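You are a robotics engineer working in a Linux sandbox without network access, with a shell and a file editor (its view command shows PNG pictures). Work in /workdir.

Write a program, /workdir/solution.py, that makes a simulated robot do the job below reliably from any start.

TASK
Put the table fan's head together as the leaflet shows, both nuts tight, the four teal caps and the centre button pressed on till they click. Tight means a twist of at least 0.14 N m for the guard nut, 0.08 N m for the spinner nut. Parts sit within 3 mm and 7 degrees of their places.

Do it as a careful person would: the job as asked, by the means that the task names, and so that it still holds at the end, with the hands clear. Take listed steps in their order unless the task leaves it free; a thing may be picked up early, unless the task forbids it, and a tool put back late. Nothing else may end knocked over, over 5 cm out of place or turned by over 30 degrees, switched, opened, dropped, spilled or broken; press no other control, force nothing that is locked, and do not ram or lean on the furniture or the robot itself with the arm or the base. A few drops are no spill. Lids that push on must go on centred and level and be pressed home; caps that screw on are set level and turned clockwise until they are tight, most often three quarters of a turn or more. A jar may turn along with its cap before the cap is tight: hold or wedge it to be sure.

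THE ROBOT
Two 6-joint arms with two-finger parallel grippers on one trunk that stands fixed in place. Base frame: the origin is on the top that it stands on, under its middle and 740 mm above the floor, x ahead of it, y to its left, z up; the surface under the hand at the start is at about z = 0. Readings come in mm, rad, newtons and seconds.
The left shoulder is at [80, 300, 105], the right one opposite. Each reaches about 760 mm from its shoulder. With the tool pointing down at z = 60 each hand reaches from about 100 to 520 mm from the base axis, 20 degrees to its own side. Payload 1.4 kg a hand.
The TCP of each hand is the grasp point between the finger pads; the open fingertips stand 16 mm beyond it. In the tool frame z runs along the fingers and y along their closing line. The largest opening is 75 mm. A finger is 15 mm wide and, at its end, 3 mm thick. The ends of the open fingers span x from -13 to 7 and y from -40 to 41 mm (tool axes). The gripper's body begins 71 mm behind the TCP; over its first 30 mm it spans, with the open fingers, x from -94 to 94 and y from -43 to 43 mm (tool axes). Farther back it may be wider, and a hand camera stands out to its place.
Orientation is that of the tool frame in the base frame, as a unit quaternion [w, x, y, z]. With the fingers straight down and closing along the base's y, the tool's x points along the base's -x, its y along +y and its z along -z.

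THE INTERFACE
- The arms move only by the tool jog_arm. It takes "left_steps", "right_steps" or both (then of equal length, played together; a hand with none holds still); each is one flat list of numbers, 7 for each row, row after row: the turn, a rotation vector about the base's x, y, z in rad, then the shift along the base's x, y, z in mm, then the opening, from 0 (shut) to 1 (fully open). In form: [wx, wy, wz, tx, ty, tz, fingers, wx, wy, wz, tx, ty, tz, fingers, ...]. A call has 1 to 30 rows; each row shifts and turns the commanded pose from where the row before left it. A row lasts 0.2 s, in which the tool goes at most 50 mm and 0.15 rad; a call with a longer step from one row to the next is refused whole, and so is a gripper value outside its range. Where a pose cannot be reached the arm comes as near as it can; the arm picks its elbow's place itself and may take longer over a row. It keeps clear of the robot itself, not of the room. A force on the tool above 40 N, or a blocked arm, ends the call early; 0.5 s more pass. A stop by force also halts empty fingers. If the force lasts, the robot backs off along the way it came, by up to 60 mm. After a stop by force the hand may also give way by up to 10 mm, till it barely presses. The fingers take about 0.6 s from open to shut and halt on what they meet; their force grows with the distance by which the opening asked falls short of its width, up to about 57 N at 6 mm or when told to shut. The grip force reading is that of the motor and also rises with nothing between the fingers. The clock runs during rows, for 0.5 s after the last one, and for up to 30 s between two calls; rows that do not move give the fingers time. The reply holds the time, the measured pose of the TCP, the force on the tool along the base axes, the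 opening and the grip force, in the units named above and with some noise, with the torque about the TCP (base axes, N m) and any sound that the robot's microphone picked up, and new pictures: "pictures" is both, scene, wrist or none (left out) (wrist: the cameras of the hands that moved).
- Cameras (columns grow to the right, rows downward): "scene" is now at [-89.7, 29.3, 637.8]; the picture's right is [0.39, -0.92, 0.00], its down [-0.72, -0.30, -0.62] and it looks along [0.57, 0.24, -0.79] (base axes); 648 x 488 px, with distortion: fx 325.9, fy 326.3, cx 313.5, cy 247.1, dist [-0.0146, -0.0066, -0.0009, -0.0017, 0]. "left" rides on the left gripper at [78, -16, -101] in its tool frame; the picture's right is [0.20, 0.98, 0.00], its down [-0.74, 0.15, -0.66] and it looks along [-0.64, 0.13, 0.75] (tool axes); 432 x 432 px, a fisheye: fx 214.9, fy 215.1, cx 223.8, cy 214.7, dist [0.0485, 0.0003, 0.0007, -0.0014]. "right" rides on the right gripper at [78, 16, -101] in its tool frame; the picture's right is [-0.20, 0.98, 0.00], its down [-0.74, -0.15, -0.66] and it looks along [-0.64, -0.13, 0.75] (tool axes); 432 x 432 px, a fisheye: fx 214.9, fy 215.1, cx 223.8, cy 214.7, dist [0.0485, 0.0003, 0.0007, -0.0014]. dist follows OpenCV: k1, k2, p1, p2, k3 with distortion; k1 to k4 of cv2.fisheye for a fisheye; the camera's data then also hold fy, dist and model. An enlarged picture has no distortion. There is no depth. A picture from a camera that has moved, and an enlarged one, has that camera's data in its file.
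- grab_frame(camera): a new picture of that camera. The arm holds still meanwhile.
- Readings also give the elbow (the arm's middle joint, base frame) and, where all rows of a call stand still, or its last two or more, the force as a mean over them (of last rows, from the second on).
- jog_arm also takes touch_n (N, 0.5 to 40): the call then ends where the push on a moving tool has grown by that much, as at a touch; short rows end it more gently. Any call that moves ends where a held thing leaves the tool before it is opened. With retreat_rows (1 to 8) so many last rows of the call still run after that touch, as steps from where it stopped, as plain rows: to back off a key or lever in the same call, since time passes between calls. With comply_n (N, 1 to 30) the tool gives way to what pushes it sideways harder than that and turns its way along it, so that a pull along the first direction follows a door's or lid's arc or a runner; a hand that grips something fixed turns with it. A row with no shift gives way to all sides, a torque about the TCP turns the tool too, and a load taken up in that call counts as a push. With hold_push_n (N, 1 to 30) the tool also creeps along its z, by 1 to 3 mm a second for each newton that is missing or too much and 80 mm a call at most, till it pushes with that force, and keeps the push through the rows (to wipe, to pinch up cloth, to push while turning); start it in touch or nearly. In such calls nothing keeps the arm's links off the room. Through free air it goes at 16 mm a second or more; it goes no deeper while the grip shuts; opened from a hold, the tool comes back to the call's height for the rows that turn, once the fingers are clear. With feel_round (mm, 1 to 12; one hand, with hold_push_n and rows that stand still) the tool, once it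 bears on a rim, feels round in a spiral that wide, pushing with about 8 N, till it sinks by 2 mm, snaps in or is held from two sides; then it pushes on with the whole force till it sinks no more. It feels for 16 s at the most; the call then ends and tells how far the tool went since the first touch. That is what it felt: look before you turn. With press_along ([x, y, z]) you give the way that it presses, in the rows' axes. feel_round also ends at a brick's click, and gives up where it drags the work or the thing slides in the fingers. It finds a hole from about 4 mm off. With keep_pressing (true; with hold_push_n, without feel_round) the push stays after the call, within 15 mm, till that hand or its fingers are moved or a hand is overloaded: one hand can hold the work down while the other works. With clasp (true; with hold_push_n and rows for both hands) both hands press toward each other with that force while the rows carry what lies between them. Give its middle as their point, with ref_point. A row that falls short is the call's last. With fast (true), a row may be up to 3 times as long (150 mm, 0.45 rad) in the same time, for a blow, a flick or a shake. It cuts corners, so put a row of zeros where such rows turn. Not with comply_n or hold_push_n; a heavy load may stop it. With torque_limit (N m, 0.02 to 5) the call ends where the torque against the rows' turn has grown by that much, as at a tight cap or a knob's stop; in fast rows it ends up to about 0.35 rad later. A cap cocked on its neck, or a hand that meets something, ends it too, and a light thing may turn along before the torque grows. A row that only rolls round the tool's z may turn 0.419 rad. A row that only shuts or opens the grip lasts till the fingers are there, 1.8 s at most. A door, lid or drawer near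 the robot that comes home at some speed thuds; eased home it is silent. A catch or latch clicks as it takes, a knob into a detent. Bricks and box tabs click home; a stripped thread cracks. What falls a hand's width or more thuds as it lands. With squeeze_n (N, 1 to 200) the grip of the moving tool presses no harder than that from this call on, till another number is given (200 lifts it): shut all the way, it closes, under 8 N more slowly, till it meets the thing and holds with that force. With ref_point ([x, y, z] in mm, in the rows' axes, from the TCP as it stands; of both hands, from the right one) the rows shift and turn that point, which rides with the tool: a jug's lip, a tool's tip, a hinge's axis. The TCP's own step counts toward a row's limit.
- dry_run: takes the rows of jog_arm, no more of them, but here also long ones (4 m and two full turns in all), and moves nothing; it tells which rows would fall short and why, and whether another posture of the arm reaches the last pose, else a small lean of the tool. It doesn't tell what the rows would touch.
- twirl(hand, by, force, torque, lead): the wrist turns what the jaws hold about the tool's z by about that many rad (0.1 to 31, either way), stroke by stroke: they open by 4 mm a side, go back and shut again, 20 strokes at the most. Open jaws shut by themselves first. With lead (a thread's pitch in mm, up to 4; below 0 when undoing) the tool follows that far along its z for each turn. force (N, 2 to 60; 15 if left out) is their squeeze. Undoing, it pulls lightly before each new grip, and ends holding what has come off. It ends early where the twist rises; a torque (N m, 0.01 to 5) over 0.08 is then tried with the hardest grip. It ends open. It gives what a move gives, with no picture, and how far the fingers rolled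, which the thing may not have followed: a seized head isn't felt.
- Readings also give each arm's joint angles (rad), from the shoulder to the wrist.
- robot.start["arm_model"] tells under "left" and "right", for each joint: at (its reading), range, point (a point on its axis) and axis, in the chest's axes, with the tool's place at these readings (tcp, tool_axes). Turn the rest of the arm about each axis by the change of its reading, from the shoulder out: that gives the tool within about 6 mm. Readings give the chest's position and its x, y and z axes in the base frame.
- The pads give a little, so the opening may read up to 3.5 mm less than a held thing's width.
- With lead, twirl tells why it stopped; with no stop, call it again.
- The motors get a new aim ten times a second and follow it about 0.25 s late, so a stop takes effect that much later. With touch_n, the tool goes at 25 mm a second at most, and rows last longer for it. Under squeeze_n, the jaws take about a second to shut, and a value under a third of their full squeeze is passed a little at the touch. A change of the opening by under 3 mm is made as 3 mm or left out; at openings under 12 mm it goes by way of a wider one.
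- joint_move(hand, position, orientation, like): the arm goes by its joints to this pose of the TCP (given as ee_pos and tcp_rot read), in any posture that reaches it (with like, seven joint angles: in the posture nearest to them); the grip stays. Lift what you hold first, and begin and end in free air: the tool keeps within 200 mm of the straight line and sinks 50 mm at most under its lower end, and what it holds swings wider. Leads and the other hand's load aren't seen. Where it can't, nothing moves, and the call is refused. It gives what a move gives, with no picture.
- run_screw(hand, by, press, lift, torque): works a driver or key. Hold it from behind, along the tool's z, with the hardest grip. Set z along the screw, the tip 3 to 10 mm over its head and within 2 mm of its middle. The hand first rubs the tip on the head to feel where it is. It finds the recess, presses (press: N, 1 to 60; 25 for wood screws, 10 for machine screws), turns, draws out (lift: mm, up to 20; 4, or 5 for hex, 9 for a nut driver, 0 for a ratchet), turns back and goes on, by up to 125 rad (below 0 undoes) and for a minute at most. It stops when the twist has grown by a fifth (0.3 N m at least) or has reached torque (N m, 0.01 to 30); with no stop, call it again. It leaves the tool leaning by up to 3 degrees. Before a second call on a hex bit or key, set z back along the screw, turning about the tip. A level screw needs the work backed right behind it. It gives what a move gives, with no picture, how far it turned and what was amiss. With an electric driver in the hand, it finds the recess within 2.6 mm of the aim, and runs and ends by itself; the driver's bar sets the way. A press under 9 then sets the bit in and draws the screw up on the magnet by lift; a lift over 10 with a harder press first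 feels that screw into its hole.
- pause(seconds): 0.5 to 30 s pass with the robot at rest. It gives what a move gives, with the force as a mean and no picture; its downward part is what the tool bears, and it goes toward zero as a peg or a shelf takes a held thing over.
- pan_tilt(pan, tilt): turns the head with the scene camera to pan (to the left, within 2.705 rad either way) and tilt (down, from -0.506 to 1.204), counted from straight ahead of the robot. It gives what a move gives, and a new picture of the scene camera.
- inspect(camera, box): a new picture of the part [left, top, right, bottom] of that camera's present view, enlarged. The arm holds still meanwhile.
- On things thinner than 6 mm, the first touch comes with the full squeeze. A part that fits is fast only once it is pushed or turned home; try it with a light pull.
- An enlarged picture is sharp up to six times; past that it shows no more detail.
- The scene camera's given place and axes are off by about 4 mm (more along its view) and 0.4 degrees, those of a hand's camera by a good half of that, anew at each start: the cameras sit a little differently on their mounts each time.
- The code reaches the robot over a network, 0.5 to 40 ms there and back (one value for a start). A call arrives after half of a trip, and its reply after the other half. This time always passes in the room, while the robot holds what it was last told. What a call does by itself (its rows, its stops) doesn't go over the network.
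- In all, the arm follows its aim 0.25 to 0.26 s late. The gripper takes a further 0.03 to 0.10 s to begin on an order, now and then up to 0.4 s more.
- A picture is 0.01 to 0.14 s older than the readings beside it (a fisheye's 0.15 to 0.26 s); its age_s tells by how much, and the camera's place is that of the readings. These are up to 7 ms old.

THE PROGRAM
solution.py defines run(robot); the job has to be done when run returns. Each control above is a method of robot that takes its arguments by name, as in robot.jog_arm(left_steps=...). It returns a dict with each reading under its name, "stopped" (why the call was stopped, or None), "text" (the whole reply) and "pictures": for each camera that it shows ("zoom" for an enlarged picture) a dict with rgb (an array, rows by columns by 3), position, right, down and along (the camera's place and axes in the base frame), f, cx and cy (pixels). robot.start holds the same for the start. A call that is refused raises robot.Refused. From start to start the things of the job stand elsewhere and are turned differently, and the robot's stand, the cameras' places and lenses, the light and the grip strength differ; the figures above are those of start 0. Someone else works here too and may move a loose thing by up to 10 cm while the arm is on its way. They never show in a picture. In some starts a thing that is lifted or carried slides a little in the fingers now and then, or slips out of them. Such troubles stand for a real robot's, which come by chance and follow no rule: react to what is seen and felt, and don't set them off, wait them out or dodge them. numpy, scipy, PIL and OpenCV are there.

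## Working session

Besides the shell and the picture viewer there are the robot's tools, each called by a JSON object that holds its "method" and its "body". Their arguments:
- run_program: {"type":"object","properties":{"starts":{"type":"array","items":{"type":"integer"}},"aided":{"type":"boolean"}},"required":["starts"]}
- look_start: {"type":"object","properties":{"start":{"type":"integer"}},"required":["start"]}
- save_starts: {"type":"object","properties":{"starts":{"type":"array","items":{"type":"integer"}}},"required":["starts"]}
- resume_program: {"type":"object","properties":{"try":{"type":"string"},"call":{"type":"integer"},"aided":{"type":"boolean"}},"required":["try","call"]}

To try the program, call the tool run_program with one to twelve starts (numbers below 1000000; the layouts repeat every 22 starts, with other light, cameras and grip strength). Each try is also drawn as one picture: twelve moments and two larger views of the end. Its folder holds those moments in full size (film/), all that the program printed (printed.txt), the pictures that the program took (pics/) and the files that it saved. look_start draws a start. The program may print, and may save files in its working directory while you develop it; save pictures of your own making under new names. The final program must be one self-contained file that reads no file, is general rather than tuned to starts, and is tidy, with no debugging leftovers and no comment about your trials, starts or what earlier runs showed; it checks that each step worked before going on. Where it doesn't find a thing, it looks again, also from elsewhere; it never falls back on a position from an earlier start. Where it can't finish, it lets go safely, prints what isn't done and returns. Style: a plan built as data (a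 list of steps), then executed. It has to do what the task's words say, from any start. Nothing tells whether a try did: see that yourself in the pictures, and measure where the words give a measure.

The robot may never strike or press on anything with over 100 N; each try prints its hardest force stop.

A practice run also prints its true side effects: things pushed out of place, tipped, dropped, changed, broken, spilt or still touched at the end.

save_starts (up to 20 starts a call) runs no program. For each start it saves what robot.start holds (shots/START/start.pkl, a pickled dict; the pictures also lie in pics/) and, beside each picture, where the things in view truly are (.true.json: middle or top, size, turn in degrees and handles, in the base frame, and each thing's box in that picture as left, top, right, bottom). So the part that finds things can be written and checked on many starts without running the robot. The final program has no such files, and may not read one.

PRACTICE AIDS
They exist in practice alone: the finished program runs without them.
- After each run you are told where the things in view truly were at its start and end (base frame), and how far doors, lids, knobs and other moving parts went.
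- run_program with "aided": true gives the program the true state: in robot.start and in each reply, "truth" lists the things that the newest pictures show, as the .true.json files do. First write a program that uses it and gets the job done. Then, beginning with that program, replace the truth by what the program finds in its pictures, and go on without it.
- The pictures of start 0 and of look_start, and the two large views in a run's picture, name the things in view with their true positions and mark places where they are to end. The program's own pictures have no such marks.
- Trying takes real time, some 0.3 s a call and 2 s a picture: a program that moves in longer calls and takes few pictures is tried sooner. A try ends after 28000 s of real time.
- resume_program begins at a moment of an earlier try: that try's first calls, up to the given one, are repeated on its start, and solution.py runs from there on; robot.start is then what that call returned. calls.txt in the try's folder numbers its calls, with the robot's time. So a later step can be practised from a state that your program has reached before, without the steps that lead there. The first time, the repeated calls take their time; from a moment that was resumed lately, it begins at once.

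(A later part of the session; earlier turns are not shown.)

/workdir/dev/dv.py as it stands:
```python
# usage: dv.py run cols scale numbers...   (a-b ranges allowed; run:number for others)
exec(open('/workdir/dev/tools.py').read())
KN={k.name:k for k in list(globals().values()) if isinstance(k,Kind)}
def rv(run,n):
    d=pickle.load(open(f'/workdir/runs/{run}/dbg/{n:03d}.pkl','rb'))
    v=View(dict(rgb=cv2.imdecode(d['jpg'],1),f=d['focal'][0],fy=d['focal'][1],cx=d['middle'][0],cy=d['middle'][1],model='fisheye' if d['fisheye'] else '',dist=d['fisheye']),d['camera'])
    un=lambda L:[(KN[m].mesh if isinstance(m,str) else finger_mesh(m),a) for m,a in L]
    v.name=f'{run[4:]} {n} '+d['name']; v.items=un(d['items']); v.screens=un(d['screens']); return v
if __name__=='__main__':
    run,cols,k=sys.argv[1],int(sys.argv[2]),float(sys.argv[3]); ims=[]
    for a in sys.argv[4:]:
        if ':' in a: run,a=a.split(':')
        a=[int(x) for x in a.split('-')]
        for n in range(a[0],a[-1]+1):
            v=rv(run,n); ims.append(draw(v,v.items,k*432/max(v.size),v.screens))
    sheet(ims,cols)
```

{"method": "run_program", "body": {"starts": [2,16,36,23,28,45,47,48,53,55,56,63]}}

```text
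start 2: the program ran to its end; ended at 1383 s after 1009 calls; force stops 0; side effects: none; picture: runs/048_start2/film.png
truly, at the start (base frame, mm): rear guard middle [775.0, 83.0, 35.0], turned 180.0 degrees; shaft spacer middle [535.0, 260.0, 24.0], turned -180.0 degrees; fan propeller middle [641.0, 278.0, 21.0], turned 159.0 degrees; front guard middle [260.0, 83.0, 32.0], turned 180.0 degrees; guard nut middle [476.0, 197.0, 17.0], turned 100.0 degrees; spinner nut middle [403.0, 124.0, 20.0], turned 87.0 degrees; guard cap middle [323.0, 265.0, 18.0], turned -54.0 degrees; guard cap middle [473.0, 275.0, 18.0], turned 95.0 degrees; guard cap middle [356.0, 242.0, 18.0], turned 107.0 degrees; guard cap middle [316.0, 203.0, 18.0], turned -9.0 degrees; centre button middle [234.0, 271.0, 18.0], turned 124.0 degrees; fan head leaflet middle [439.0, -161.0, 133.0], turned -174.0 degrees; fan job board middle [510.0, 145.0, 21.0], turned 180.0 degrees; fan housing middle [510.0, 100.0, 69.0], turned 180.0 degrees
truly, at the end (base frame, mm): rear guard middle [510.0, 100.0, 97.0], turned -178.0 degrees; fan propeller middle [507.0, 104.0, 108.0], turned 177.0 degrees; front guard middle [510.0, 99.0, 128.0], turned -178.0 degrees; guard nut middle [510.0, 100.0, 82.0], turned 7.0 degrees; spinner nut middle [510.0, 100.0, 127.0], turned 135.0 degrees; guard cap middle [577.0, 37.0, 117.0], turned -31.0 degrees; guard cap middle [444.0, 162.0, 117.0], turned 59.0 degrees; guard cap middle [572.0, 166.0, 117.0], turned 85.0 degrees; guard cap middle [448.0, 33.0, 117.0], turned -68.0 degrees; centre button middle [510.0, 99.0, 150.0], turned 139.0 degrees; fan head leaflet middle [439.0, -161.0, 133.0], turned -174.0 degrees; fan job board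 middle [510.0, 145.0, 21.0], turned 180.0 degrees; fan housing middle [510.0, 100.0, 69.0], turned -180.0 degrees
[273] press the centre button on: no free way for the hand
[273] press the centre button on: no free way for the hand
[287] The fan's head is put together.

start 16: the program ran to its end; ended at 1242 s after 847 calls; force stops 0; side effects: none; picture: runs/048_start16/film.png
truly, at the start (base frame, mm): rear guard middle [775.0, 83.0, 35.0], turned -180.0 degrees; shaft spacer middle [535.0, 260.0, 24.0], turned -180.0 degrees; fan propeller middle [642.0, 231.0, 21.0], turned 180.0 degrees; front guard middle [260.0, 83.0, 32.0], turned -180.0 degrees; guard nut middle [490.0, 205.0, 17.0], turned -180.0 degrees; spinner nut middle [428.0, 155.0, 20.0], turned -10.0 degrees; guard cap middle [404.0, 245.0, 18.0], turned 62.0 degrees; guard cap middle [306.0, 254.0, 18.0], turned -122.0 degrees; guard cap middle [472.0, 267.0, 18.0], turned 171.0 degrees; guard cap middle [323.0, 205.0, 18.0], turned -139.0 degrees; centre button middle [251.0, 212.0, 18.0], turned -177.0 degrees; fan job board middle [510.0, 145.0, 21.0], turned 180.0 degrees; fan housing middle [510.0, 100.0, 69.0], turned 180.0 degrees; fan head leaflet middle [585.0, -163.0, 133.0], turned -177.0 degrees
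truly, at the end (base frame, mm): rear guard middle [510.0, 99.0, 97.0], turned -178.0 degrees; fan propeller middle [508.0, 104.0, 108.0], turned 170.0 degrees; front guard middle [510.0, 100.0, 128.0], turned -178.0 degrees; guard nut middle [510.0, 100.0, 82.0], turned 85.0 degrees; spinner nut middle [510.0, 100.0, 127.0], turned 34.0 degrees; guard cap middle [572.0, 166.0, 117.0], turned 51.0 degrees; guard cap middle [444.0, 162.0, 117.0], turned -149.0 degrees; guard cap middle [448.0, 33.0, 117.0], turned 97.0 degrees; guard cap middle [577.0, 37.0, 117.0], turned -95.0 degrees; centre button middle [510.0, 100.0, 150.0], turned 168.0 degrees; fan head leaflet middle [585.0, -163.0, 133.0], turned -177.0 degrees; fan job board middle [510.0, 145.0, 21.0], turned 180.0 degrees; fan housing middle [510.0, 100.0, 69.0], turned -180.0 degrees
[249] The fan's head is put together.

start 36: the program ran to its end; ended at 1276 s after 872 calls; force stops 0; side effects: none; picture: runs/048_start36/film.png
truly, at the start (base frame, mm): rear guard middle [775.0, 83.0, 35.0], turned 180.0 degrees; shaft spacer middle [535.0, 260.0, 24.0], turned -180.0 degrees; fan propeller middle [642.0, 231.0, 21.0], turned 180.0 degrees; front guard middle [289.0, 111.0, 32.0], turned -168.0 degrees; guard nut middle [519.0, 205.0, 17.0], turned -178.0 degrees; spinner nut middle [423.0, 133.0, 20.0], turned 27.0 degrees; guard cap middle [385.0, 253.0, 18.0], turned -20.0 degrees; guard cap middle [435.0, 175.0, 18.0], turned -64.0 degrees; guard cap middle [305.0, 237.0, 18.0], turned 3.0 degrees; guard cap middle [434.0, 224.0, 18.0], turned 157.0 degrees; centre button middle [161.0, 91.0, 18.0], turned -2.0 degrees; fan job board middle [510.0, 145.0, 21.0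], turned 180.0 degrees; fan housing middle [510.0, 100.0, 69.0], turned 180.0 degrees; fan head leaflet middle [583.0, -147.0, 133.0], turned -177.0 degrees
truly, at the end (base frame, mm): rear guard middle [510.0, 100.0, 97.0], turned -178.0 degrees; fan propeller middle [508.0, 105.0, 108.0], turned 166.0 degrees; front guard middle [510.0, 100.0, 128.0], turned -178.0 degrees; guard nut middle [510.0, 100.0, 82.0], turned 94.0 degrees; spinner nut middle [510.0, 100.0, 127.0], turned 121.0 degrees; guard cap middle [577.0, 38.0, 117.0], turned -5.0 degrees; guard cap middle [448.0, 33.0, 117.0], turned -111.0 degrees; guard cap middle [572.0, 166.0, 117.0], turned -17.0 degrees; guard cap middle [443.0, 162.0, 117.0], turned 128.0 degrees; centre button middle [510.0, 100.0, 150.0], turned 36.0 degrees; fan head leaflet middle [583.0, -147.0, 133.0], turned -177.0 degrees; fan job board middle [510.0, 145.0, 21.0], turned 180.0 degrees; fan housing middle [510.0, 100.0, 69.0], turned -180.0 degrees
[249] The fan's head is put together.

start 23: the program ran to its end; ended at 1197 s after 816 calls; force stops 0; side effects: none; picture: runs/048_start23/film.png
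truly, at the start (base frame, mm): rear guard middle [775.0, 83.0, 35.0], turned 180.0 degrees; shaft spacer middle [535.0, 260.0, 24.0], turned -180.0 degrees; fan propeller middle [642.0, 231.0, 21.0], turned 180.0 degrees; front guard middle [169.0, 112.0, 32.0], turned -5.0 degrees; guard nut middle [522.0, 202.0, 17.0], turned 27.0 degrees; spinner nut middle [305.0, 200.0, 20.0], turned -125.0 degrees; guard cap middle [470.0, 265.0, 18.0], turned 180.0 degrees; guard cap middle [414.0, 138.0, 18.0], turned 44.0 degrees; guard cap middle [371.0, 122.0, 18.0], turned -102.0 degrees; guard cap middle [303.0, 265.0, 18.0], turned 44.0 degrees; centre button middle [227.0, 258.0, 18.0], turned -55.0 degrees; fan head leaflet middle [467.0, -166.0, 133.0], turned 178.0 degrees; fan job board middle [510.0, 145.0, 21.0], turned 180.0 degrees; fan housing middle [510.0, 100.0, 69.0], turned 180.0 degrees
truly, at the end (base frame, mm): rear guard middle [510.0, 100.0, 97.0], turned 180.0 degrees; fan propeller middle [508.0, 104.0, 108.0], turned 164.0 degrees; front guard middle [509.0, 100.0, 128.0], turned 0.0 degrees; guard nut middle [510.0, 100.0, 82.0], turned -62.0 degrees; spinner nut middle [510.0, 100.0, 127.0], turned -81.0 degrees; guard cap middle [445.0, 164.0, 117.0], turned 143.0 degrees; guard cap middle [445.0, 35.0, 117.0], turned 37.0 degrees; guard cap middle [574.0, 164.0, 117.0], turned -98.0 degrees; guard cap middle [574.0, 35.0, 117.0], turned 63.0 degrees; centre button middle [509.0, 100.0, 150.0], turned -73.0 degrees; fan head leaflet middle [467.0, -166.0, 133.0], turned 178.0 degrees; fan job board middle [510.0, 145.0, 21.0], turned 180.0 degrees; fan housing middle [510.0, 100.0, 69.0], turned -180.0 degrees
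[236] The fan's head is put together.

start 28: the program ran to its end; ended at 1334 s after 907 calls; force stops 0; side effects: none; picture: runs/048_start28/film.png
truly, at the start (base frame, mm): rear guard middle [775.0, 83.0, 35.0], turned 180.0 degrees; shaft spacer middle [535.0, 260.0, 24.0], turned -180.0 degrees; fan propeller middle [749.0, 266.0, 21.0], turned 60.0 degrees; front guard middle [169.0, 121.0, 32.0], turned 90.0 degrees; guard nut middle [514.0, 201.0, 17.0], turned 144.0 degrees; spinner nut middle [365.0, 194.0, 20.0], turned 163.0 degrees; guard cap middle [308.0, 152.0, 18.0], turned 106.0 degrees; guard cap middle [357.0, 124.0, 18.0], turned 21.0 degrees; guard cap middle [297.0, 255.0, 18.0], turned -133.0 degrees; guard cap middle [340.0, 265.0, 18.0], turned 111.0 degrees; centre button middle [230.0, 237.0, 18.0], turned 171.0 degrees; fan head leaflet middle [464.0, -173.0, 133.0], turned -177.0 degrees; fan job board middle [510.0, 145.0, 21.0], turned -180.0 degrees; fan housing middle [510.0, 100.0, 69.0], turned -180.0 degrees
truly, at the end (base frame, mm): rear guard middle [510.0, 100.0, 97.0], turned -178.0 degrees; shaft spacer middle [510.0, 99.0, 93.0], turned -127.0 degrees; fan propeller middle [514.0, 103.0, 108.0], turned 96.0 degrees; front guard middle [510.0, 100.0, 128.0], turned 92.0 degrees; guard nut middle [510.0, 100.0, 82.0], turned 49.0 degrees; spinner nut middle [510.0, 100.0, 127.0], turned -156.0 degrees; guard cap middle [444.0, 162.0, 117.0], turned 95.0 degrees; guard cap middle [572.0, 166.0, 117.0], turned 20.0 degrees; guard cap middle [448.0, 33.0, 117.0], turned 160.0 degrees; guard cap middle [577.0, 38.0, 117.0], turned 122.0 degrees; centre button middle [510.0, 100.0, 150.0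], turned 150.0 degrees; fan head leaflet middle [464.0, -173.0, 133.0], turned -177.0 degrees; fan job board middle [510.0, 145.0, 21.0], turned 180.0 degrees; fan housing middle [510.0, 100.0, 69.0], turned -180.0 degrees
[148] put the propeller on: the arm was stopped: stopped in row 20 (left hand): the held thing left the tool
[262] The fan's head is put together.

start 45: the program ran to its end; ended at 1301 s after 868 calls; force stops 0; side effects: none; picture: runs/048_start45/film.png
truly, at the start (base frame, mm): rear guard middle [775.0, 83.0, 35.0], turned 180.0 degrees; shaft spacer middle [535.0, 260.0, 24.0], turned -180.0 degrees; fan propeller middle [642.0, 231.0, 21.0], turned 180.0 degrees; front guard middle [169.0, 112.0, 32.0], turned -5.0 degrees; guard nut middle [522.0, 202.0, 17.0], turned 27.0 degrees; spinner nut middle [305.0, 200.0, 20.0], turned -125.0 degrees; guard cap middle [470.0, 265.0, 18.0], turned 180.0 degrees; guard cap middle [414.0, 138.0, 18.0], turned 44.0 degrees; guard cap middle [371.0, 122.0, 18.0], turned -102.0 degrees; guard cap middle [303.0, 265.0, 18.0], turned 44.0 degrees; centre button middle [227.0, 258.0, 18.0], turned -55.0 degrees; fan head leaflet middle [467.0, -166.0, 133.0], turned 178.0 degrees; fan job board middle [510.0, 145.0, 21.0], turned 180.0 degrees; fan housing middle [510.0, 100.0, 69.0], turned 180.0 degrees
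truly, at the end (base frame, mm): rear guard middle [510.0, 100.0, 97.0], turned -178.0 degrees; fan propeller middle [508.0, 105.0, 108.0], turned 165.0 degrees; front guard middle [510.0, 100.0, 128.0], turned 2.0 degrees; guard nut middle [510.0, 100.0, 82.0], turned 30.0 degrees; spinner nut middle [510.0, 100.0, 127.0], turned -81.0 degrees; guard cap middle [572.0, 167.0, 117.0], turned 164.0 degrees; guard cap middle [449.0, 33.0, 117.0], turned -6.0 degrees; guard cap middle [577.0, 38.0, 117.0], turned -62.0 degrees; guard cap middle [443.0, 162.0, 117.0], turned 5.0 degrees; centre button middle [510.0, 100.0, 150.0], turned -19.0 degrees; fan head leaflet middle [467.0, -166.0, 133.0], turned 178.0 degrees; fan job board middle [510.0, 145.0, 21.0], turned 180.0 degrees; fan housing middle [510.0, 100.0, 69.0], turned -180.0 degrees
[56] put the rear guard on: the arm was stopped: stopped in row 8 (left hand): the held thing left the tool
[251] The fan's head is put together.

start 47: the program ran to its end; ended at 1371 s after 931 calls; force stops 0; side effects: none; picture: runs/048_start47/film.png
truly, at the start (base frame, mm): rear guard middle [775.0, 83.0, 35.0], turned -180.0 degrees; shaft spacer middle [535.0, 260.0, 24.0], turned -180.0 degrees; fan propeller middle [705.0, 248.0, 21.0], turned 97.0 degrees; front guard middle [260.0, 83.0, 32.0], turned 180.0 degrees; guard nut middle [490.0, 205.0, 17.0], turned 180.0 degrees; spinner nut middle [380.0, 224.0, 20.0], turned -39.0 degrees; guard cap middle [410.0, 266.0, 18.0], turned 156.0 degrees; guard cap middle [499.0, 266.0, 18.0], turned -74.0 degrees; guard cap middle [422.0, 215.0, 18.0], turned 1.0 degrees; guard cap middle [448.0, 269.0, 18.0], turned -170.0 degrees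; centre button middle [281.0, 213.0, 18.0], turned -64.0 degrees; fan head leaflet middle [446.0, -151.0, 133.0], turned 177.0 degrees; fan job board middle [510.0, 145.0, 21.0], turned -180.0 degrees; fan housing middle [510.0, 100.0, 69.0], turned -180.0 degrees
truly, at the end (base frame, mm): rear guard middle [510.0, 100.0, 97.0], turned -178.0 degrees; shaft spacer middle [510.0, 100.0, 93.0], turned 164.0 degrees; fan propeller middle [515.0, 102.0, 108.0], turned 80.0 degrees; front guard middle [511.0, 100.0, 128.0], turned -178.0 degrees; guard nut middle [510.0, 100.0, 82.0], turned 92.0 degrees; spinner nut middle [510.0, 100.0, 127.0], turned -2.0 degrees; guard cap middle [577.0, 38.0, 117.0], turned 178.0 degrees; guard cap middle [572.0, 166.0, 117.0], turned -95.0 degrees; guard cap middle [444.0, 162.0, 117.0], turned -12.0 degrees; guard cap middle [449.0, 33.0, 117.0], turned 105.0 degrees; centre button middle [511.0, 100.0, 150.0], turned -67.0 degrees; fan head leaflet middle [446.0, -151.0, 133.0], turned 177.0 degrees; fan job board middle [510.0, 145.0, 21.0], turned 180.0 degrees; fan housing middle [510.0, 100.0, 69.0], turned -180.0 degrees
[237] press the centre button on: the button does not click
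[245] press the centre button on: the button does not click
[257] The fan's head is put together.

start 48: the program ran to its end; ended at 1282 s after 845 calls; force stops 0; side effects: none; picture: runs/048_start48/film.png
truly, at the start (base frame, mm): rear guard middle [775.0, 83.0, 35.0], turned 180.0 degrees; shaft spacer middle [535.0, 260.0, 24.0], turned -180.0 degrees; fan propeller middle [701.0, 275.0, 21.0], turned 123.0 degrees; front guard middle [192.0, 43.0, 32.0], turned 2.0 degrees; guard nut middle [490.0, 205.0, 17.0], turned -180.0 degrees; spinner nut middle [369.0, 193.0, 20.0], turned -85.0 degrees; guard cap middle [382.0, 152.0, 18.0], turned -175.0 degrees; guard cap middle [294.0, 192.0, 18.0], turned 151.0 degrees; guard cap middle [362.0, 100.0, 18.0], turned -174.0 degrees; guard cap middle [415.0, 249.0, 18.0], turned 83.0 degrees; centre button middle [243.0, 199.0, 18.0], turned -177.0 degrees; fan head leaflet middle [548.0, -165.0, 133.0], turned 173.0 degrees; fan job board middle [510.0, 145.0, 21.0], turned 180.0 degrees; fan housing middle [510.0, 100.0, 69.0], turned -180.0 degrees
truly, at the end (base frame, mm): rear guard middle [510.0, 100.0, 97.0], turned -177.0 degrees; shaft spacer middle [510.0, 100.0, 93.0], turned -178.0 degrees; fan propeller middle [513.0, 104.0, 108.0], turned 107.0 degrees; front guard middle [510.0, 100.0, 128.0], turned 3.0 degrees; guard nut middle [510.0, 100.0, 82.0], turned 101.0 degrees; spinner nut middle [510.0, 100.0, 127.0], turned -55.0 degrees; guard cap middle [443.0, 161.0, 117.0], turned 152.0 degrees; guard cap middle [571.0, 167.0, 117.0], turned 156.0 degrees; guard cap middle [449.0, 33.0, 117.0], turned 140.0 degrees; guard cap middle [577.0, 38.0, 117.0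], turned 107.0 degrees; centre button middle [510.0, 100.0, 150.0], turned -140.0 degrees; fan head leaflet middle [548.0, -165.0, 133.0], turned 173.0 degrees; fan job board middle [510.0, 145.0, 21.0], turned 180.0 degrees; fan housing middle [510.0, 100.0, 69.0], turned -179.0 degrees
[171] put the front guard on: the arm was stopped: stopped in row 4 (left hand): the held thing left the tool
[243] The fan's head is put together.

start 53: the program ran to its end; ended at 1653 s after 1144 calls; force stops 0; side effects: none; picture: runs/048_start53/film.png
truly, at the start (base frame, mm): rear guard middle [775.0, 83.0, 35.0], turned -180.0 degrees; shaft spacer middle [535.0, 260.0, 24.0], turned -180.0 degrees; fan propeller middle [698.0, 261.0, 21.0], turned -177.0 degrees; front guard middle [195.0, 96.0, 32.0], turned -180.0 degrees; guard nut middle [490.0, 205.0, 17.0], turned -180.0 degrees; spinner nut middle [572.0, 271.0, 20.0], turned 82.0 degrees; guard cap middle [332.0, 105.0, 18.0], turned 138.0 degrees; guard cap middle [422.0, 265.0, 18.0], turned -180.0 degrees; guard cap middle [389.0, 126.0, 18.0], turned 109.0 degrees; guard cap middle [425.0, 214.0, 18.0], turned -121.0 degrees; centre button middle [228.0, 294.0, 18.0], turned -113.0 degrees; fan head leaflet middle [484.0, -181.0, 133.0], turned 175.0 degrees; fan job board middle [510.0, 145.0, 21.0], turned -180.0 degrees; fan housing middle [510.0, 100.0, 69.0], turned -180.0 degrees
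truly, at the end (base frame, mm): rear guard middle [510.0, 99.0, 97.0], turned 180.0 degrees; fan propeller middle [515.0, 103.0, 108.0], turned 93.0 degrees; front guard middle [510.0, 100.0, 128.0], turned 180.0 degrees; guard nut middle [510.0, 100.0, 82.0], turned 94.0 degrees; spinner nut middle [510.0, 100.0, 127.0], turned 107.0 degrees; guard cap middle [575.0, 163.0, 117.0], turned 155.0 degrees; guard cap middle [574.0, 35.0, 117.0], turned -162.0 degrees; guard cap middle [446.0, 164.0, 117.0], turned 80.0 degrees; guard cap middle [445.0, 35.0, 117.0], turned -135.0 degrees; centre button middle [375.0, 208.0, 18.0], turned -95.0 degrees; fan head leaflet middle [484.0, -181.0, 133.0], turned 175.0 degrees; fan job board middle [510.0, 145.0, 21.0], turned 180.0 degrees; fan housing middle [510.0, 100.0, 69.0], turned 180.0 degrees
[244] press the centre button on: the arm was stopped: stopped in row 18 (left hand): the held thing left the tool
[264] press the centre button on: the button does not click
[276] press the centre button on: the button does not click
[284] press the centre button on: the button does not click
[306] press the centre button on: the button does not click
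[314] press the centre button on: the button does not click
[317] Not done: press the centre button on

start 55: the program ran to its end; ended at 1228 s after 819 calls; force stops 0; side effects: none; picture: runs/048_start55/film.png
truly, at the start (base frame, mm): rear guard middle [775.0, 83.0, 35.0], turned 180.0 degrees; shaft spacer middle [535.0, 260.0, 24.0], turned -180.0 degrees; fan propeller middle [648.0, 269.0, 21.0], turned -46.0 degrees; front guard middle [192.0, 114.0, 32.0], turned -98.0 degrees; guard nut middle [490.0, 205.0, 17.0], turned 180.0 degrees; spinner nut middle [395.0, 148.0, 20.0], turned 75.0 degrees; guard cap middle [349.0, 181.0, 18.0], turned -100.0 degrees; guard cap middle [377.0, 246.0, 18.0], turned 19.0 degrees; guard cap middle [411.0, 98.0, 18.0], turned -95.0 degrees; guard cap middle [303.0, 246.0, 18.0], turned -177.0 degrees; centre button middle [246.0, 303.0, 18.0], turned -172.0 degrees; fan head leaflet middle [474.0, -182.0, 133.0], turned 176.0 degrees; fan job board middle [510.0, 145.0, 21.0], turned -180.0 degrees; fan housing middle [510.0, 100.0, 69.0], turned -180.0 degrees; stabiliser job board middle [510.0, -63.0, -173.0], turned 180.0 degrees
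truly, at the end (base frame, mm): rear guard middle [510.0, 100.0, 97.0], turned -178.0 degrees; fan propeller middle [508.0, 95.0, 108.0], turned -67.0 degrees; front guard middle [510.0, 100.0, 128.0], turned -88.0 degrees; guard nut middle [510.0, 100.0, 82.0], turned 99.0 degrees; spinner nut middle [510.0, 100.0, 127.0], turned 107.0 degrees; guard cap middle [448.0, 33.0, 117.0], turned -155.0 degrees; guard cap middle [572.0, 166.0, 117.0], turned 9.0 degrees; guard cap middle [577.0, 38.0, 117.0], turned -25.0 degrees; guard cap middle [444.0, 162.0, 117.0], turned 153.0 degrees; centre button middle [510.0, 100.0, 150.0], turned 147.0 degrees; fan head leaflet middle [474.0, -182.0, 133.0], turned 176.0 degrees; fan job board middle [510.0, 145.0, 21.0], turned 180.0 degrees; fan housing middle [510.0, 100.0, 69.0], turned -180.0 degrees; stabiliser job board middle [510.0, -63.0, -173.0], turned 180.0 degrees
[240] The fan's head is put together.

start 56: the program ran to its end; ended at 1276 s after 863 calls; force stops 0; side effects: none; picture: runs/048_start56/film.png
truly, at the start (base frame, mm): rear guard middle [775.0, 83.0, 35.0], turned 180.0 degrees; shaft spacer middle [535.0, 260.0, 24.0], turned -180.0 degrees; fan propeller middle [645.0, 258.0, 21.0], turned 86.0 degrees; front guard middle [162.0, 99.0, 32.0], turned -176.0 degrees; guard nut middle [503.0, 183.0, 17.0], turned 16.0 degrees; spinner nut middle [321.0, 97.0, 20.0], turned 57.0 degrees; guard cap middle [371.0, 211.0, 18.0], turned 66.0 degrees; guard cap middle [345.0, 150.0, 18.0], turned -128.0 degrees; guard cap middle [405.0, 101.0, 18.0], turned -74.0 degrees; guard cap middle [380.0, 138.0, 18.0], turned 158.0 degrees; centre button middle [263.0, 300.0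, 18.0], turned -84.0 degrees; fan head leaflet middle [487.0, -181.0, 133.0], turned 173.0 degrees; fan job board middle [510.0, 145.0, 21.0], turned 180.0 degrees; fan housing middle [510.0, 100.0, 69.0], turned -180.0 degrees; stabiliser job board middle [510.0, -63.0, -173.0], turned 180.0 degrees
truly, at the end (base frame, mm): rear guard middle [510.0, 100.0, 97.0], turned -177.0 degrees; fan propeller middle [515.0, 101.0, 108.0], turned 68.0 degrees; front guard middle [510.0, 99.0, 128.0], turned -87.0 degrees; guard nut middle [510.0, 100.0, 82.0], turned -10.0 degrees; spinner nut middle [510.0, 100.0, 127.0], turned 124.0 degrees; guard cap middle [442.0, 161.0, 117.0], turned 31.0 degrees; guard cap middle [577.0, 39.0, 117.0], turned -92.0 degrees; guard cap middle [571.0, 167.0, 117.0], turned -63.0 degrees; guard cap middle [449.0, 33.0, 117.0], turned 106.0 degrees; centre button middle [510.0, 99.0, 150.0], turned -124.0 degrees; fan head leaflet middle [487.0, -181.0, 133.0], turned 173.0 degrees; fan job board middle [510.0, 145.0, 21.0], turned 180.0 degrees; fan housing middle [510.0, 100.0, 69.0], turned -179.0 degrees; stabiliser job board middle [510.0, -63.0, -173.0], turned 180.0 degrees
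[252] The fan's head is put together.

start 63: the program ran to its end; ended at 1221 s after 817 calls; force stops 0; side effects: none; picture: runs/048_start63/film.png
truly, at the start (base frame, mm): rear guard middle [775.0, 83.0, 35.0], turned 180.0 degrees; shaft spacer middle [535.0, 260.0, 24.0], turned -180.0 degrees; fan propeller middle [651.0, 251.0, 21.0], turned -86.0 degrees; front guard middle [260.0, 83.0, 32.0], turned 180.0 degrees; guard nut middle [460.0, 219.0, 17.0], turned 80.0 degrees; spinner nut middle [633.0, 106.0, 20.0], turned -104.0 degrees; guard cap middle [373.0, 148.0, 18.0], turned -161.0 degrees; guard cap middle [408.0, 136.0, 18.0], turned 118.0 degrees; guard cap middle [374.0, 111.0, 18.0], turned -93.0 degrees; guard cap middle [400.0, 184.0, 18.0], turned -99.0 degrees; centre button middle [239.0, 305.0, 18.0], turned 162.0 degrees; fan head leaflet middle [472.0, -177.0, 133.0], turned 176.0 degrees; fan job board middle [510.0, 145.0, 21.0], turned -180.0 degrees; fan housing middle [510.0, 100.0, 69.0], turned -180.0 degrees
truly, at the end (base frame, mm): rear guard middle [510.0, 100.0, 97.0], turned -178.0 degrees; fan propeller middle [505.0, 98.0, 108.0], turned -103.0 degrees; front guard middle [510.0, 100.0, 128.0], turned -178.0 degrees; guard nut middle [510.0, 100.0, 82.0], turned 56.0 degrees; spinner nut middle [510.0, 100.0, 127.0], turned -32.0 degrees; guard cap middle [448.0, 33.0, 117.0], turned 124.0 degrees; guard cap middle [572.0, 166.0, 117.0], turned 125.0 degrees; guard cap middle [444.0, 162.0, 117.0], turned -117.0 degrees; guard cap middle [577.0, 37.0, 117.0], turned -57.0 degrees; centre button middle [510.0, 100.0, 150.0], turned 104.0 degrees; fan head leaflet middle [472.0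, -177.0, 133.0], turned 176.0 degrees; fan job board middle [510.0, 145.0, 21.0], turned 180.0 degrees; fan housing middle [510.0, 100.0, 69.0], turned -180.0 degrees
[236] The fan's head is put together.
```

```bash
cd /workdir/runs; for s in 53 47; do echo "=== $s"; awk '/== press the centre/{f=1} f' 048_start$s/log.txt | grep -E 'way|bring|push|!!|>>|over|miss|shut' | cut -c1-175 | head -48; done
```

```text
=== 53
[241] way button merit 35.2 [28.08 33.00] elbow 2.67 z 7.5
[243]  shut t1259 tip [223.15 293.90 18.08] az27.9 lean32.8 w32.5 g21.8 F [-0.15 0.19 0.02] M [0.02 -0.02 0.01]
[244] bring [-24.33 32.60] [0.44 0.52 1.05 0.99 1.62 0.01]
[244]    >> ['heard: thud', 'stopped in row 18 (left hand): the held thing left the tool; the commanded pose is now the measured one']
[244] !! press the centre button on: the arm was stopped: stopped in row 18 (left hand): the held thing left the tool
[246] way button merit 36.0 [-17.32 33.00] elbow 2.24 z 7.5
[248]  shut t1292 tip [389.91 198.08 15.37] az-17.3 lean32.9 w32.5 g22.5 F [-0.42 0.01 -0.15] M [0.03 0.02 0.00]
[249] bring [-24.33 33.60] [0.42 0.48 1.11 0.95 1.56 0.03]
[252]  miss [-0.72 -0.79 9.41 -0.07 -1.83 0.00]
[255]  miss [0.76 -0.49 2.79 0.43 1.27 -0.00]
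[258]  miss [0.60 1.21 6.15 0.23 -0.71 0.00]
[261]  miss [-0.15 0.08 3.46 -0.12 -0.10 0.00]
[264]  over [-0.10 -0.85 1.08] yaw -2.9 t1326 tip [500.28 99.59 152.78] az-24.4 lean33.3 w32.7 g22.5 F [0.40 -0.50 0.20] M [0.01 0.03 0.00]
[264]  push 7.0 t1330 tip [499.74 99.85 150.67] az-24.2 lean32.8 w32.7 g22.5 F [-0.39 -0.10 7.30] M [0.10 -0.03 -0.01]
[264]  push 9.0 t1332 tip [499.45 99.55 150.05] az-24.1 lean33.2 w32.7 g23.4 F [-0.08 -0.02 10.12] M [0.03 -0.02 -0.02]
[264]  push 11.0 t1334 tip [498.92 99.51 148.94] az-24.2 lean33.0 w32.7 g22.4 F [-0.67 0.72 11.80] M [0.06 -0.05 -0.03]
[264]  push 13.0 t1336 tip [497.74 99.84 148.15] az-24.2 lean32.7 w32.7 g22.8 F [-0.84 0.80 14.75] M [0.00 -0.06 0.02]
[264]  push 15.0 t1337 tip [497.42 99.78 147.36] az-24.2 lean32.6 w32.7 g22.7 F [-0.93 0.73 16.79] M [0.02 -0.05 -0.02]
[264]  push 17.0 t1339 tip [496.83 99.99 146.17] az-24.2 lean32.6 w32.7 g23.1 F [-1.07 0.70 19.08] M [0.01 -0.06 0.01]
[264]  push 19.0 t1341 tip [496.43 101.11 143.67] az-23.9 lean32.3 w32.7 g23.0 F [-1.25 0.71 20.37] M [-0.03 -0.05 0.02]
[264]  push 21.0 t1342 tip [496.39 100.30 138.25] az-23.9 lean32.0 w32.5 g22.5 F [-1.12 0.48 22.99] M [-0.01 -0.08 0.00]
[264]  push 23.0 t1344 tip [496.57 100.40 136.13] az-23.9 lean32.4 w32.5 g22.2 F [-1.67 0.59 24.90] M [-0.03 -0.13 -0.02]
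[264]  push 25.0 t1346 tip [496.24 100.67 135.22] az-23.9 lean32.8 w32.5 g22.5 F [-2.05 0.76 27.21] M [0.10 -0.08 0.05]
[264]    >> ['stops so far: 1', 'stopped in row 5 (left hand): the arm was blocked (hand on something outside); the commanded pose is now the m']
[264]    >> ['stops so far: 1']
[264]    >> ['stops so far: 1']
[264]    >> ['stops so far: 1']
[264] !! press the centre button on: the button does not click
[264]    >> ['stops so far: 1']
[264]    >> ['stops so far: 1']
[264] bring [-16.88 33.31] [0.29 -0.04 2.29 0.30 1.57 0.02]
[264]    >> ['stops so far: 1']
[264]    >> ['stops so far: 1']
[265]    >> ['stops so far: 1']
[265]    >> ['stops so far: 1']
[265]    >> ['stops so far: 1']
[265]    >> ['stops so far: 1']
[265]    >> ['stops so far: 1']
[266] way button merit 36.0 [-17.00 33.00] elbow 2.31 z 7.5
[266]    >> ['stops so far: 1']
[266]    >> ['stops so far: 1']
[267]    >> ['stops so far: 1']
[268]    >> ['stops so far: 1']
[268]    >> ['stops so far: 1']
[268]    >> ['stops so far: 1']
[268]  shut t1380 tip [371.54 205.60 13.27] az-16.9 lean33.2 w32.5 g21.9 F [-0.03 -0.22 0.67] M [0.02 0.00 0.03]
[268]    >> ['stops so far: 1']
[269] bring [-24.33 32.71] [0.43 0.51 1.08 0.97 1.59 0.02]
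=== 47
[226] way button merit 36.0 [-21.23 33.00] elbow 2.57 z 7.5
[228]  shut t1203 tip [294.30 209.70 17.95] az-21.2 lean33.1 w32.9 g21.5 F [-0.07 -0.15 0.07] M [0.00 0.01 0.02]
[229] bring [-23.99 32.92] [0.39 0.58 0.97 1.07 1.51 -0.00]
[231]  miss [-1.51 -1.82 6.64 0.29 0.03 -0.00]
[233]  miss [-0.34 0.60 4.56 0.06 0.47 -0.00]
[235]  miss [0.19 0.44 2.82 -0.17 -0.05 0.00]
[237]  over [-0.02 0.07 1.32] yaw -8.2 t1232 tip [519.09 95.76 150.16] az-23.9 lean33.1 w32.9 g22.6 F [-0.58 -0.04 0.41] M [0.00 0.00 -0.01]
[237]  push 7.0 t1235 tip [518.76 96.52 149.05] az-23.9 lean33.2 w32.9 g22.0 F [0.23 -0.57 6.80] M [0.08 -0.05 0.00]
[237]  push 9.0 t1237 tip [518.83 97.05 148.60] az-23.9 lean33.1 w32.9 g21.9 F [-0.22 -0.49 9.10] M [0.11 -0.13 0.02]
[237]  push 11.0 t1238 tip [518.64 97.21 148.16] az-23.8 lean32.9 w32.9 g22.0 F [-0.55 -0.22 11.56] M [0.08 -0.11 -0.03]
[237]  push 13.0 t1240 tip [518.40 97.32 147.52] az-23.9 lean33.1 w32.9 g21.8 F [-0.70 -0.35 13.16] M [0.11 -0.09 0.03]
[237]  push 15.0 t1242 tip [517.70 97.92 146.94] az-23.9 lean32.8 w32.9 g22.1 F [-1.62 0.05 15.36] M [0.11 -0.09 0.04]
[237]  push 17.0 t1243 tip [517.11 98.23 146.39] az-23.9 lean32.9 w32.9 g21.7 F [-1.28 -0.16 17.23] M [0.16 -0.10 0.01]
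[237]  push 19.0 t1244 tip [517.26 98.72 145.33] az-23.8 lean33.1 w32.9 g21.8 F [-1.74 0.08 19.34] M [0.11 -0.17 0.01]
[237]  push 21.0 t1246 tip [515.89 99.41 143.46] az-23.7 lean32.4 w32.9 g22.2 F [-1.72 -0.01 21.92] M [0.20 -0.19 0.05]
[237]  push 23.0 t1248 tip [516.15 99.18 138.34] az-23.6 lean32.4 w32.9 g21.7 F [-1.59 -0.25 23.03] M [0.12 -0.23 0.02]
[237]  push 25.0 t1249 tip [516.04 99.23 137.69] az-23.7 lean33.0 w32.9 g21.9 F [-2.52 -0.24 26.50] M [0.23 -0.22 0.01]
[237]  push 27.0 t1251 tip [515.87 99.37 137.30] az-23.7 lean32.8 w32.9 g21.7 F [-3.24 0.36 28.69] M [0.24 -0.26 0.08]
[237] !! press the centre button on: the button does not click
[237] bring [-23.99 32.99] [0.39 0.58 0.97 1.07 1.51 -0.00]
[239]  miss [-1.04 -2.42 8.68 0.45 0.08 -0.00]
[241]  miss [-0.13 0.07 5.47 0.28 0.57 -0.00]
[243]  miss [0.28 0.65 3.50 -0.32 -0.77 0.00]
[245]  over [0.56 -0.30 1.46] yaw -8.3 t1279 tip [520.09 95.89 150.47] az-24.0 lean33.7 w32.9 g21.6 F [0.40 -0.50 0.30] M [0.02 0.01 -0.05]
[245]  push 7.0 t1283 tip [519.48 96.68 149.00] az-24.1 lean33.5 w32.9 g21.8 F [-0.44 0.10 5.90] M [0.05 -0.09 0.00]
[245]  push 9.0 t1285 tip [519.50 96.98 148.52] az-24.1 lean33.6 w32.9 g21.8 F [-0.34 -0.24 9.31] M [0.16 -0.07 0.02]
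[245]  push 11.0 t1286 tip [519.23 97.52 148.03] az-24.2 lean33.7 w32.9 g21.7 F [-0.61 -0.22 11.46] M [0.10 -0.07 0.03]
[245]  push 13.0 t1288 tip [518.87 97.83 147.56] az-24.3 lean33.3 w32.9 g22.1 F [-1.14 -0.31 13.50] M [0.22 -0.11 0.03]
[245]  push 15.0 t1289 tip [518.23 97.86 146.78] az-24.2 lean33.4 w32.9 g22.0 F [-1.14 -0.24 16.22] M [0.17 -0.13 -0.01]
[245]  push 17.0 t1291 tip [517.81 98.18 146.48] az-24.2 lean33.2 w32.9 g22.2 F [-1.47 -0.06 18.00] M [0.19 -0.14 -0.02]
[245]  push 19.0 t1292 tip [517.01 98.43 145.42] az-24.2 lean33.1 w32.9 g21.7 F [-1.66 0.24 19.42] M [0.24 -0.14 0.00]
[245]  push 21.0 t1294 tip [516.19 98.64 143.39] az-24.0 lean32.6 w32.9 g22.6 F [-1.94 -0.01 21.23] M [0.20 -0.17 0.08]
[245]  push 23.0 t1295 tip [516.57 98.96 138.43] az-24.1 lean32.7 w32.9 g22.3 F [-1.77 -0.48 23.27] M [0.23 -0.28 -0.03]
[245]  push 25.0 t1297 tip [516.56 99.05 137.66] az-24.1 lean33.2 w32.9 g22.0 F [-2.63 -0.27 26.29] M [0.24 -0.24 0.02]
[245]  push 27.0 t1299 tip [516.42 99.30 137.28] az-24.1 lean33.1 w32.9 g21.6 F [-2.71 -0.38 28.18] M [0.26 -0.28 0.02]
[245] !! press the centre button on: the button does not click
[245] bring [-21.13 33.26] [0.33 -0.19 2.44 0.37 1.51 -0.02]
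[247] way button merit 36.0 [-21.40 33.00] elbow 2.43 z 7.5
[249]  shut t1330 tip [332.39 193.24 18.08] az-21.4 lean32.9 w32.8 g24.0 F [-0.21 -0.07 0.34] M [-0.01 0.01 -0.01]
[250] bring [-23.99 33.14] [0.40 0.57 0.99 1.06 1.54 -0.01]
[252]  miss [-0.81 -0.62 7.90 0.45 0.25 -0.00]
[254]  miss [0.08 0.37 3.57 -0.05 -0.05 0.00]
[256]  over [0.67 -0.10 1.07] yaw -8.1 t1353 tip [520.28 97.28 150.40] az-24.0 lean33.0 w32.8 g24.7 F [0.30 0.10 1.00] M [0.01 0.02 0.00]
[256]  push 7.0 t1357 tip [519.82 97.54 148.66] az-24.1 lean32.6 w32.8 g24.5 F [-1.04 0.24 6.93] M [-0.02 -0.04 -0.03]
[256]  push 9.0 t1359 tip [519.81 97.43 148.47] az-24.0 lean33.0 w32.8 g24.6 F [-0.39 -0.15 11.03] M [0.04 -0.06 0.00]
[256]  push 11.0 t1360 tip [519.68 97.87 148.02] az-24.1 lean32.8 w32.8 g24.8 F [-0.96 0.11 11.47] M [0.04 -0.03 0.03]
[256]    >> ['heard: snap']
[256]  push 13.0 t1362 tip [519.24 98.11 146.84] az-24.3 lean32.8 w32.8 g24.6 F [-1.36 -0.21 13.52] M [0.20 -0.11 0.01]
```

```bash
cd /workdir/runs; for s in 2 16 36 23 28 45 48 55 56 63; do echo "=== $s"; awk '/== press the centre/{f=1} f' 048_start$s/log.txt | grep -E 'bring|push|!!|>>|over' | cut -c1-160 | sed -n '1p;2p;3p;$p' ; done; awk '/== press the centre/{f=1} f' 048_start2/log.txt | head -24 | cut -c1-160
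```

```text
=== 2
[270]    >> ['stops so far: 1']
[270]    >> ['stops so far: 1']
[271]    >> ['stops so far: 1']
[287] !! The fan's head is put together.
=== 16
[237]    >> ['stops so far: 1']
[237]    >> ['stops so far: 1']
[237]    >> ['stops so far: 1']
[249] !! The fan's head is put together.
=== 36
[239]    >> ['stops so far: 2']
[239]    >> ['stops so far: 2']
[240]    >> ['stops so far: 2']
[249] !! The fan's head is put together.
=== 23
[229] bring [-23.90 32.65] [0.42 0.50 1.08 0.97 1.57 0.01]
[235]  over [0.74 -0.03 1.08] yaw -10.4 t1180 tip [504.73 104.29 152.13] az-23.7 lean33.0 w32.7 g22.7 F [0.40 0.20 1.30] M [0.03 0.02 0.00]
[235]  push 7.0 t1184 tip [503.39 104.34 149.84] az-23.9 lean32.5 w32.7 g22.4 F [0.31 -0.26 7.17] M [0.00 0.00 0.00]
[236] !! The fan's head is put together.
=== 28
[248]    >> ['stops so far: 1']
[248]    >> ['stops so far: 1']
[249]    >> ['stops so far: 1']
[262] !! The fan's head is put together.
=== 45
[240] bring [-23.99 33.08] [0.42 0.50 1.08 0.97 1.56 0.01]
[250]  over [0.53 0.05 1.98] yaw 30.0 t1283 tip [505.83 102.37 153.01] az-23.7 lean32.9 w32.5 g21.4 F [-0.10 -0.50 -0.50] M [0.01 0.01 -0.01]
[250]  push 7.0 t1287 tip [504.90 103.35 149.92] az-23.9 lean32.4 w32.5 g22.2 F [-0.06 -0.19 7.38] M [-0.02 -0.05 0.02]
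[251] !! The fan's head is put together.
=== 48
[236] bring [-26.56 33.37] [0.50 0.45 1.15 0.88 1.72 -0.07]
[242]  over [-0.00 -0.19 1.10] yaw 32.6 t1257 tip [488.99 85.03 150.88] az-26.3 lean33.7 w33.0 g21.1 F [0.70 -0.10 0.20] M [0.01 0.03 -0.02]
[242]  push 7.0 t1261 tip [486.97 84.26 148.16] az-26.2 lean33.3 w33.0 g21.2 F [0.65 0.10 5.68] M [-0.05 0.01 -0.03]
[243] !! The fan's head is put together.
=== 55
[233] bring [-23.85 32.71] [0.44 0.46 1.13 0.91 1.61 0.08]
[239]  over [0.80 -0.62 0.96] yaw -39.7 t1212 tip [499.12 105.28 151.91] az-23.6 lean32.8 w32.5 g23.2 F [0.50 0.20 0.60] M [0.00 0.05 0.00]
[239]  push 7.0 t1216 tip [497.81 105.48 149.43] az-23.6 lean32.6 w32.5 g23.3 F [0.04 -0.14 6.60] M [-0.01 -0.02 0.02]
[240] !! The fan's head is put together.
=== 56
[245] bring [-23.96 32.51] [0.42 0.50 1.08 0.97 1.57 -0.00]
[251]  over [0.59 -0.44 1.17] yaw -42.5 t1262 tip [500.95 103.47 151.17] az-23.8 lean33.3 w32.6 g20.5 F [-0.80 -0.10 2.30] M [0.05 0.01 0.02]
[251]  push 7.0 t1266 tip [500.41 103.92 149.00] az-24.0 lean33.0 w32.6 g20.6 F [-0.16 -0.09 7.51] M [0.01 -0.01 0.01]
[252] !! The fan's head is put together.
=== 63
[227] bring [-23.91 32.70] [0.43 0.45 1.14 0.90 1.58 0.02]
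[235]  over [-0.11 -0.02 0.99] yaw 29.9 t1204 tip [494.72 107.73 151.75] az-23.3 lean32.3 w32.4 g24.8 F [0.62 -0.24 0.94] M [0.00 -0.04 0.03]
[235]  push 7.0 t1208 tip [494.00 107.43 149.60] az-23.4 lean32.0 w32.4 g24.1 F [0.08 -0.01 5.60] M [-0.04 -0.05 -0.04]
[236] !! The fan's head is put together.
[270] == press the centre button on call 891 t1272 wall2038 cpu158
[270] way button merit 35.2 [-38.87 33.00] elbow 2.65 z 7.5
[270]    >> ['stops so far: 1']
[270]    >> ['stops so far: 1']
[271]  lying button 0.94 246 [252.14 269.46 13.07] [0.58 -0.68 0.95 0.18 -0.39 0.52]
[271]    >> ['stops so far: 1']
[271]    >> ['stops so far: 1']
[271]    >> ['stops so far: 1']
[271]    >> ['stops so far: 1']
[271]    >> ['stops so far: 1']
[271]    >> ['stops so far: 1']
[271]    >> ['stops so far: 1']
[272]  lying button 0.91 322 [252.60 268.86 13.07] [0.46 -0.60 0.00 0.04 -0.26 0.17]
[272]    >> ['stops so far: 1']
[272]    >> ['stops so far: 1']
[272]    >> ['stops so far: 1']
[272]  down t1295 tip [252.49 268.89 20.82] az-39.0 lean33.0 w47.9 g0.1 F [2.30 4.20 0.70] M [-0.16 0.17 -0.57]
[272]    >> ['stops so far: 1']
[272]  shut t1296 tip [252.05 268.57 19.79] az-39.1 lean33.0 w32.8 g21.6 F [0.91 3.19 0.35] M [-0.21 -0.11 -0.44]
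[272]    >> ['stops so far: 1']
[273]  held 0.89 [0.15 -0.60 0.45 -0.92 0.30 -0.32] 32.8
[273] bring [-24.35 32.68] [0.40 0.61 0.93 1.11 1.53 -0.09]
[273] detour [-1.06, -0.44, -0.44, -0.44, -0.44, 0.52, 0.52, 0.52]
[273] tight travel
```

```bash
cd /workdir/runs; awk '/== press the centre/{f=1} f' 048_start2/log.txt | grep -v 'stops so far: 1.\]$' | sed -n '6,30p' | cut -c1-170; grep -h -E ' (down|shut|put) t' 04[678]_*/log.txt | awk '{n=NF; m=$(n); gsub(/\]/,"",m); a=$(n-2); gsub(/\[/,"",a); if (m*m>0.02 || a*a>0.03) print}' | cut -c1-150; awk '/== press the centre/{f=1} f' 048_start53/log.txt | grep -E 'lying|spot|tipped|held' | head -12 | cut -c1-140; cd ../dev; python dv.py 048_start53 4 0.75 245-250 252 263
```

```text
[272]  shut t1296 tip [252.05 268.57 19.79] az-39.1 lean33.0 w32.8 g21.6 F [0.91 3.19 0.35] M [-0.21 -0.11 -0.44]
[273]  held 0.89 [0.15 -0.60 0.45 -0.92 0.30 -0.32] 32.8
[273] bring [-24.35 32.68] [0.40 0.61 0.93 1.11 1.53 -0.09]
[273] detour [-1.06, -0.44, -0.44, -0.44, -0.44, 0.52, 0.52, 0.52]
[273] tight travel
[273] !! press the centre button on: no free way for the hand
[273] == press the centre button on call 923 t1297 wall2067 cpu160
[273] bring [-24.35 32.68] [0.40 0.61 0.93 1.11 1.53 -0.09]
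[273] detour [-1.3, -0.44, -0.44, -0.44, -0.44, 0.24, 0.24, 0.24]
[273] tight travel
[273] !! press the centre button on: no free way for the hand
[273] == press the centre button on call 938 t1300 wall2082 cpu161
[273] aside button [252.75 268.26 13.52] [384.00 272.00 11.00]
[273] bring [-4.94 32.68] [0.06 -0.06 2.33 0.39 1.54 -0.09]
[274]  held 0.92 [-0.15 0.04 -0.01 0.13 1.86 -0.04] 32.8
[274]  put t1323 tip [383.01 272.37 18.71] az-5.0 lean34.8 w32.8 g20.8 F [0.70 -0.10 1.80] M [-0.01 0.01 -0.04]
[274]  open t1324 tip [382.45 272.83 17.77] az-4.9 lean34.5 w47.5 g0.1 F [0.19 0.33 0.52] M [-0.01 0.02 -0.01]
[275]  lying button 0.91 269 [383.85 272.68 13.78] [0.03 0.04 1.32 0.10 -0.02 0.03]
[275] way button merit 36.0 [-4.82 33.00] elbow 2.33 z 7.5
[276]  lying button 0.97 246 [382.69 273.52 12.80] [-1.16 0.84 -0.98 0.18 -0.18 0.59]
[277]  lying button 0.92 320 [383.13 273.55 12.73] [0.44 0.02 -0.07 0.23 -0.13 -0.08]
[277]  down t1336 tip [383.40 273.30 19.72] az-4.8 lean33.1 w47.5 g0.0 F [0.40 -0.60 -0.60] M [-0.01 0.01 0.00]
[277]  shut t1337 tip [382.60 273.80 20.01] az-4.8 lean33.1 w32.8 g22.5 F [-0.33 0.01 -0.07] M [-0.01 0.00 -0.01]
[278]  held 0.87 [1.14 0.94 0.26 2.76 -0.47 0.27] 32.8
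[278] bring [-24.35 32.88] [0.38 0.60 0.95 1.10 1.47 -0.08]
[255]  put t1250 tip [395.79 3.93 21.09] az-41.3 lean56.3 w13.8 g27.1 F [0.90 -0.70 1.60] M [0.22 0.28 0.03]
[272]  down t1295 tip [252.49 268.89 20.82] az-39.0 lean33.0 w47.9 g0.1 F [2.30 4.20 0.70] M [-0.16 0.17 -0.57]
[272]  shut t1296 tip [252.05 268.57 19.79] az-39.1 lean33.0 w32.8 g21.6 F [0.91 3.19 0.35] M [-0.21 -0.11 -0.44]
[242]  lying button 0.95 248 [221.80 294.52 9.45] [1.48 0.00 -0.86 0.06 -0.52 -2.52]
[243]  lying button 0.94 327 [222.13 294.50 9.50] [0.33 -0.02 0.05 0.09 -0.45 -1.48]
[244]  held 0.90 [0.18 -1.10 0.38 -1.83 -1.23 -0.04] 32.5
[244]    >> ['heard: thud', 'stopped in row 18 (left hand): the held thing left the tool; the commanded pose is now the measured one']
[244] !! press the centre button on: the arm was stopped: stopped in row 18 (left hand): the held thing left the tool
[245] spot button 0.87 [386.00 198.00 11.00]
[246]  lying button 0.60 260 [388.82 197.37 8.79] [2.82 -0.63 -2.21 -0.04 0.04 3.08]
[247]  lying button 0.61 242 [390.54 198.81 7.47] [1.72 1.45 -1.32 -0.03 -0.11 1.29]
[248]  lying button 0.58 328 [390.37 197.67 7.40] [-0.17 -1.15 -0.07 0.02 -0.25 0.58]
[249]  held 0.55 [2.02 0.48 -0.51 1.65 0.21 0.05] 32.5
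[251]  held 0.48 [-0.82 0.27 0.98 -0.43 -1.50 -0.06] 32.5
[254]  held 0.49 [1.08 -0.29 -1.17 0.58 1.40 0.02] 32.5
```

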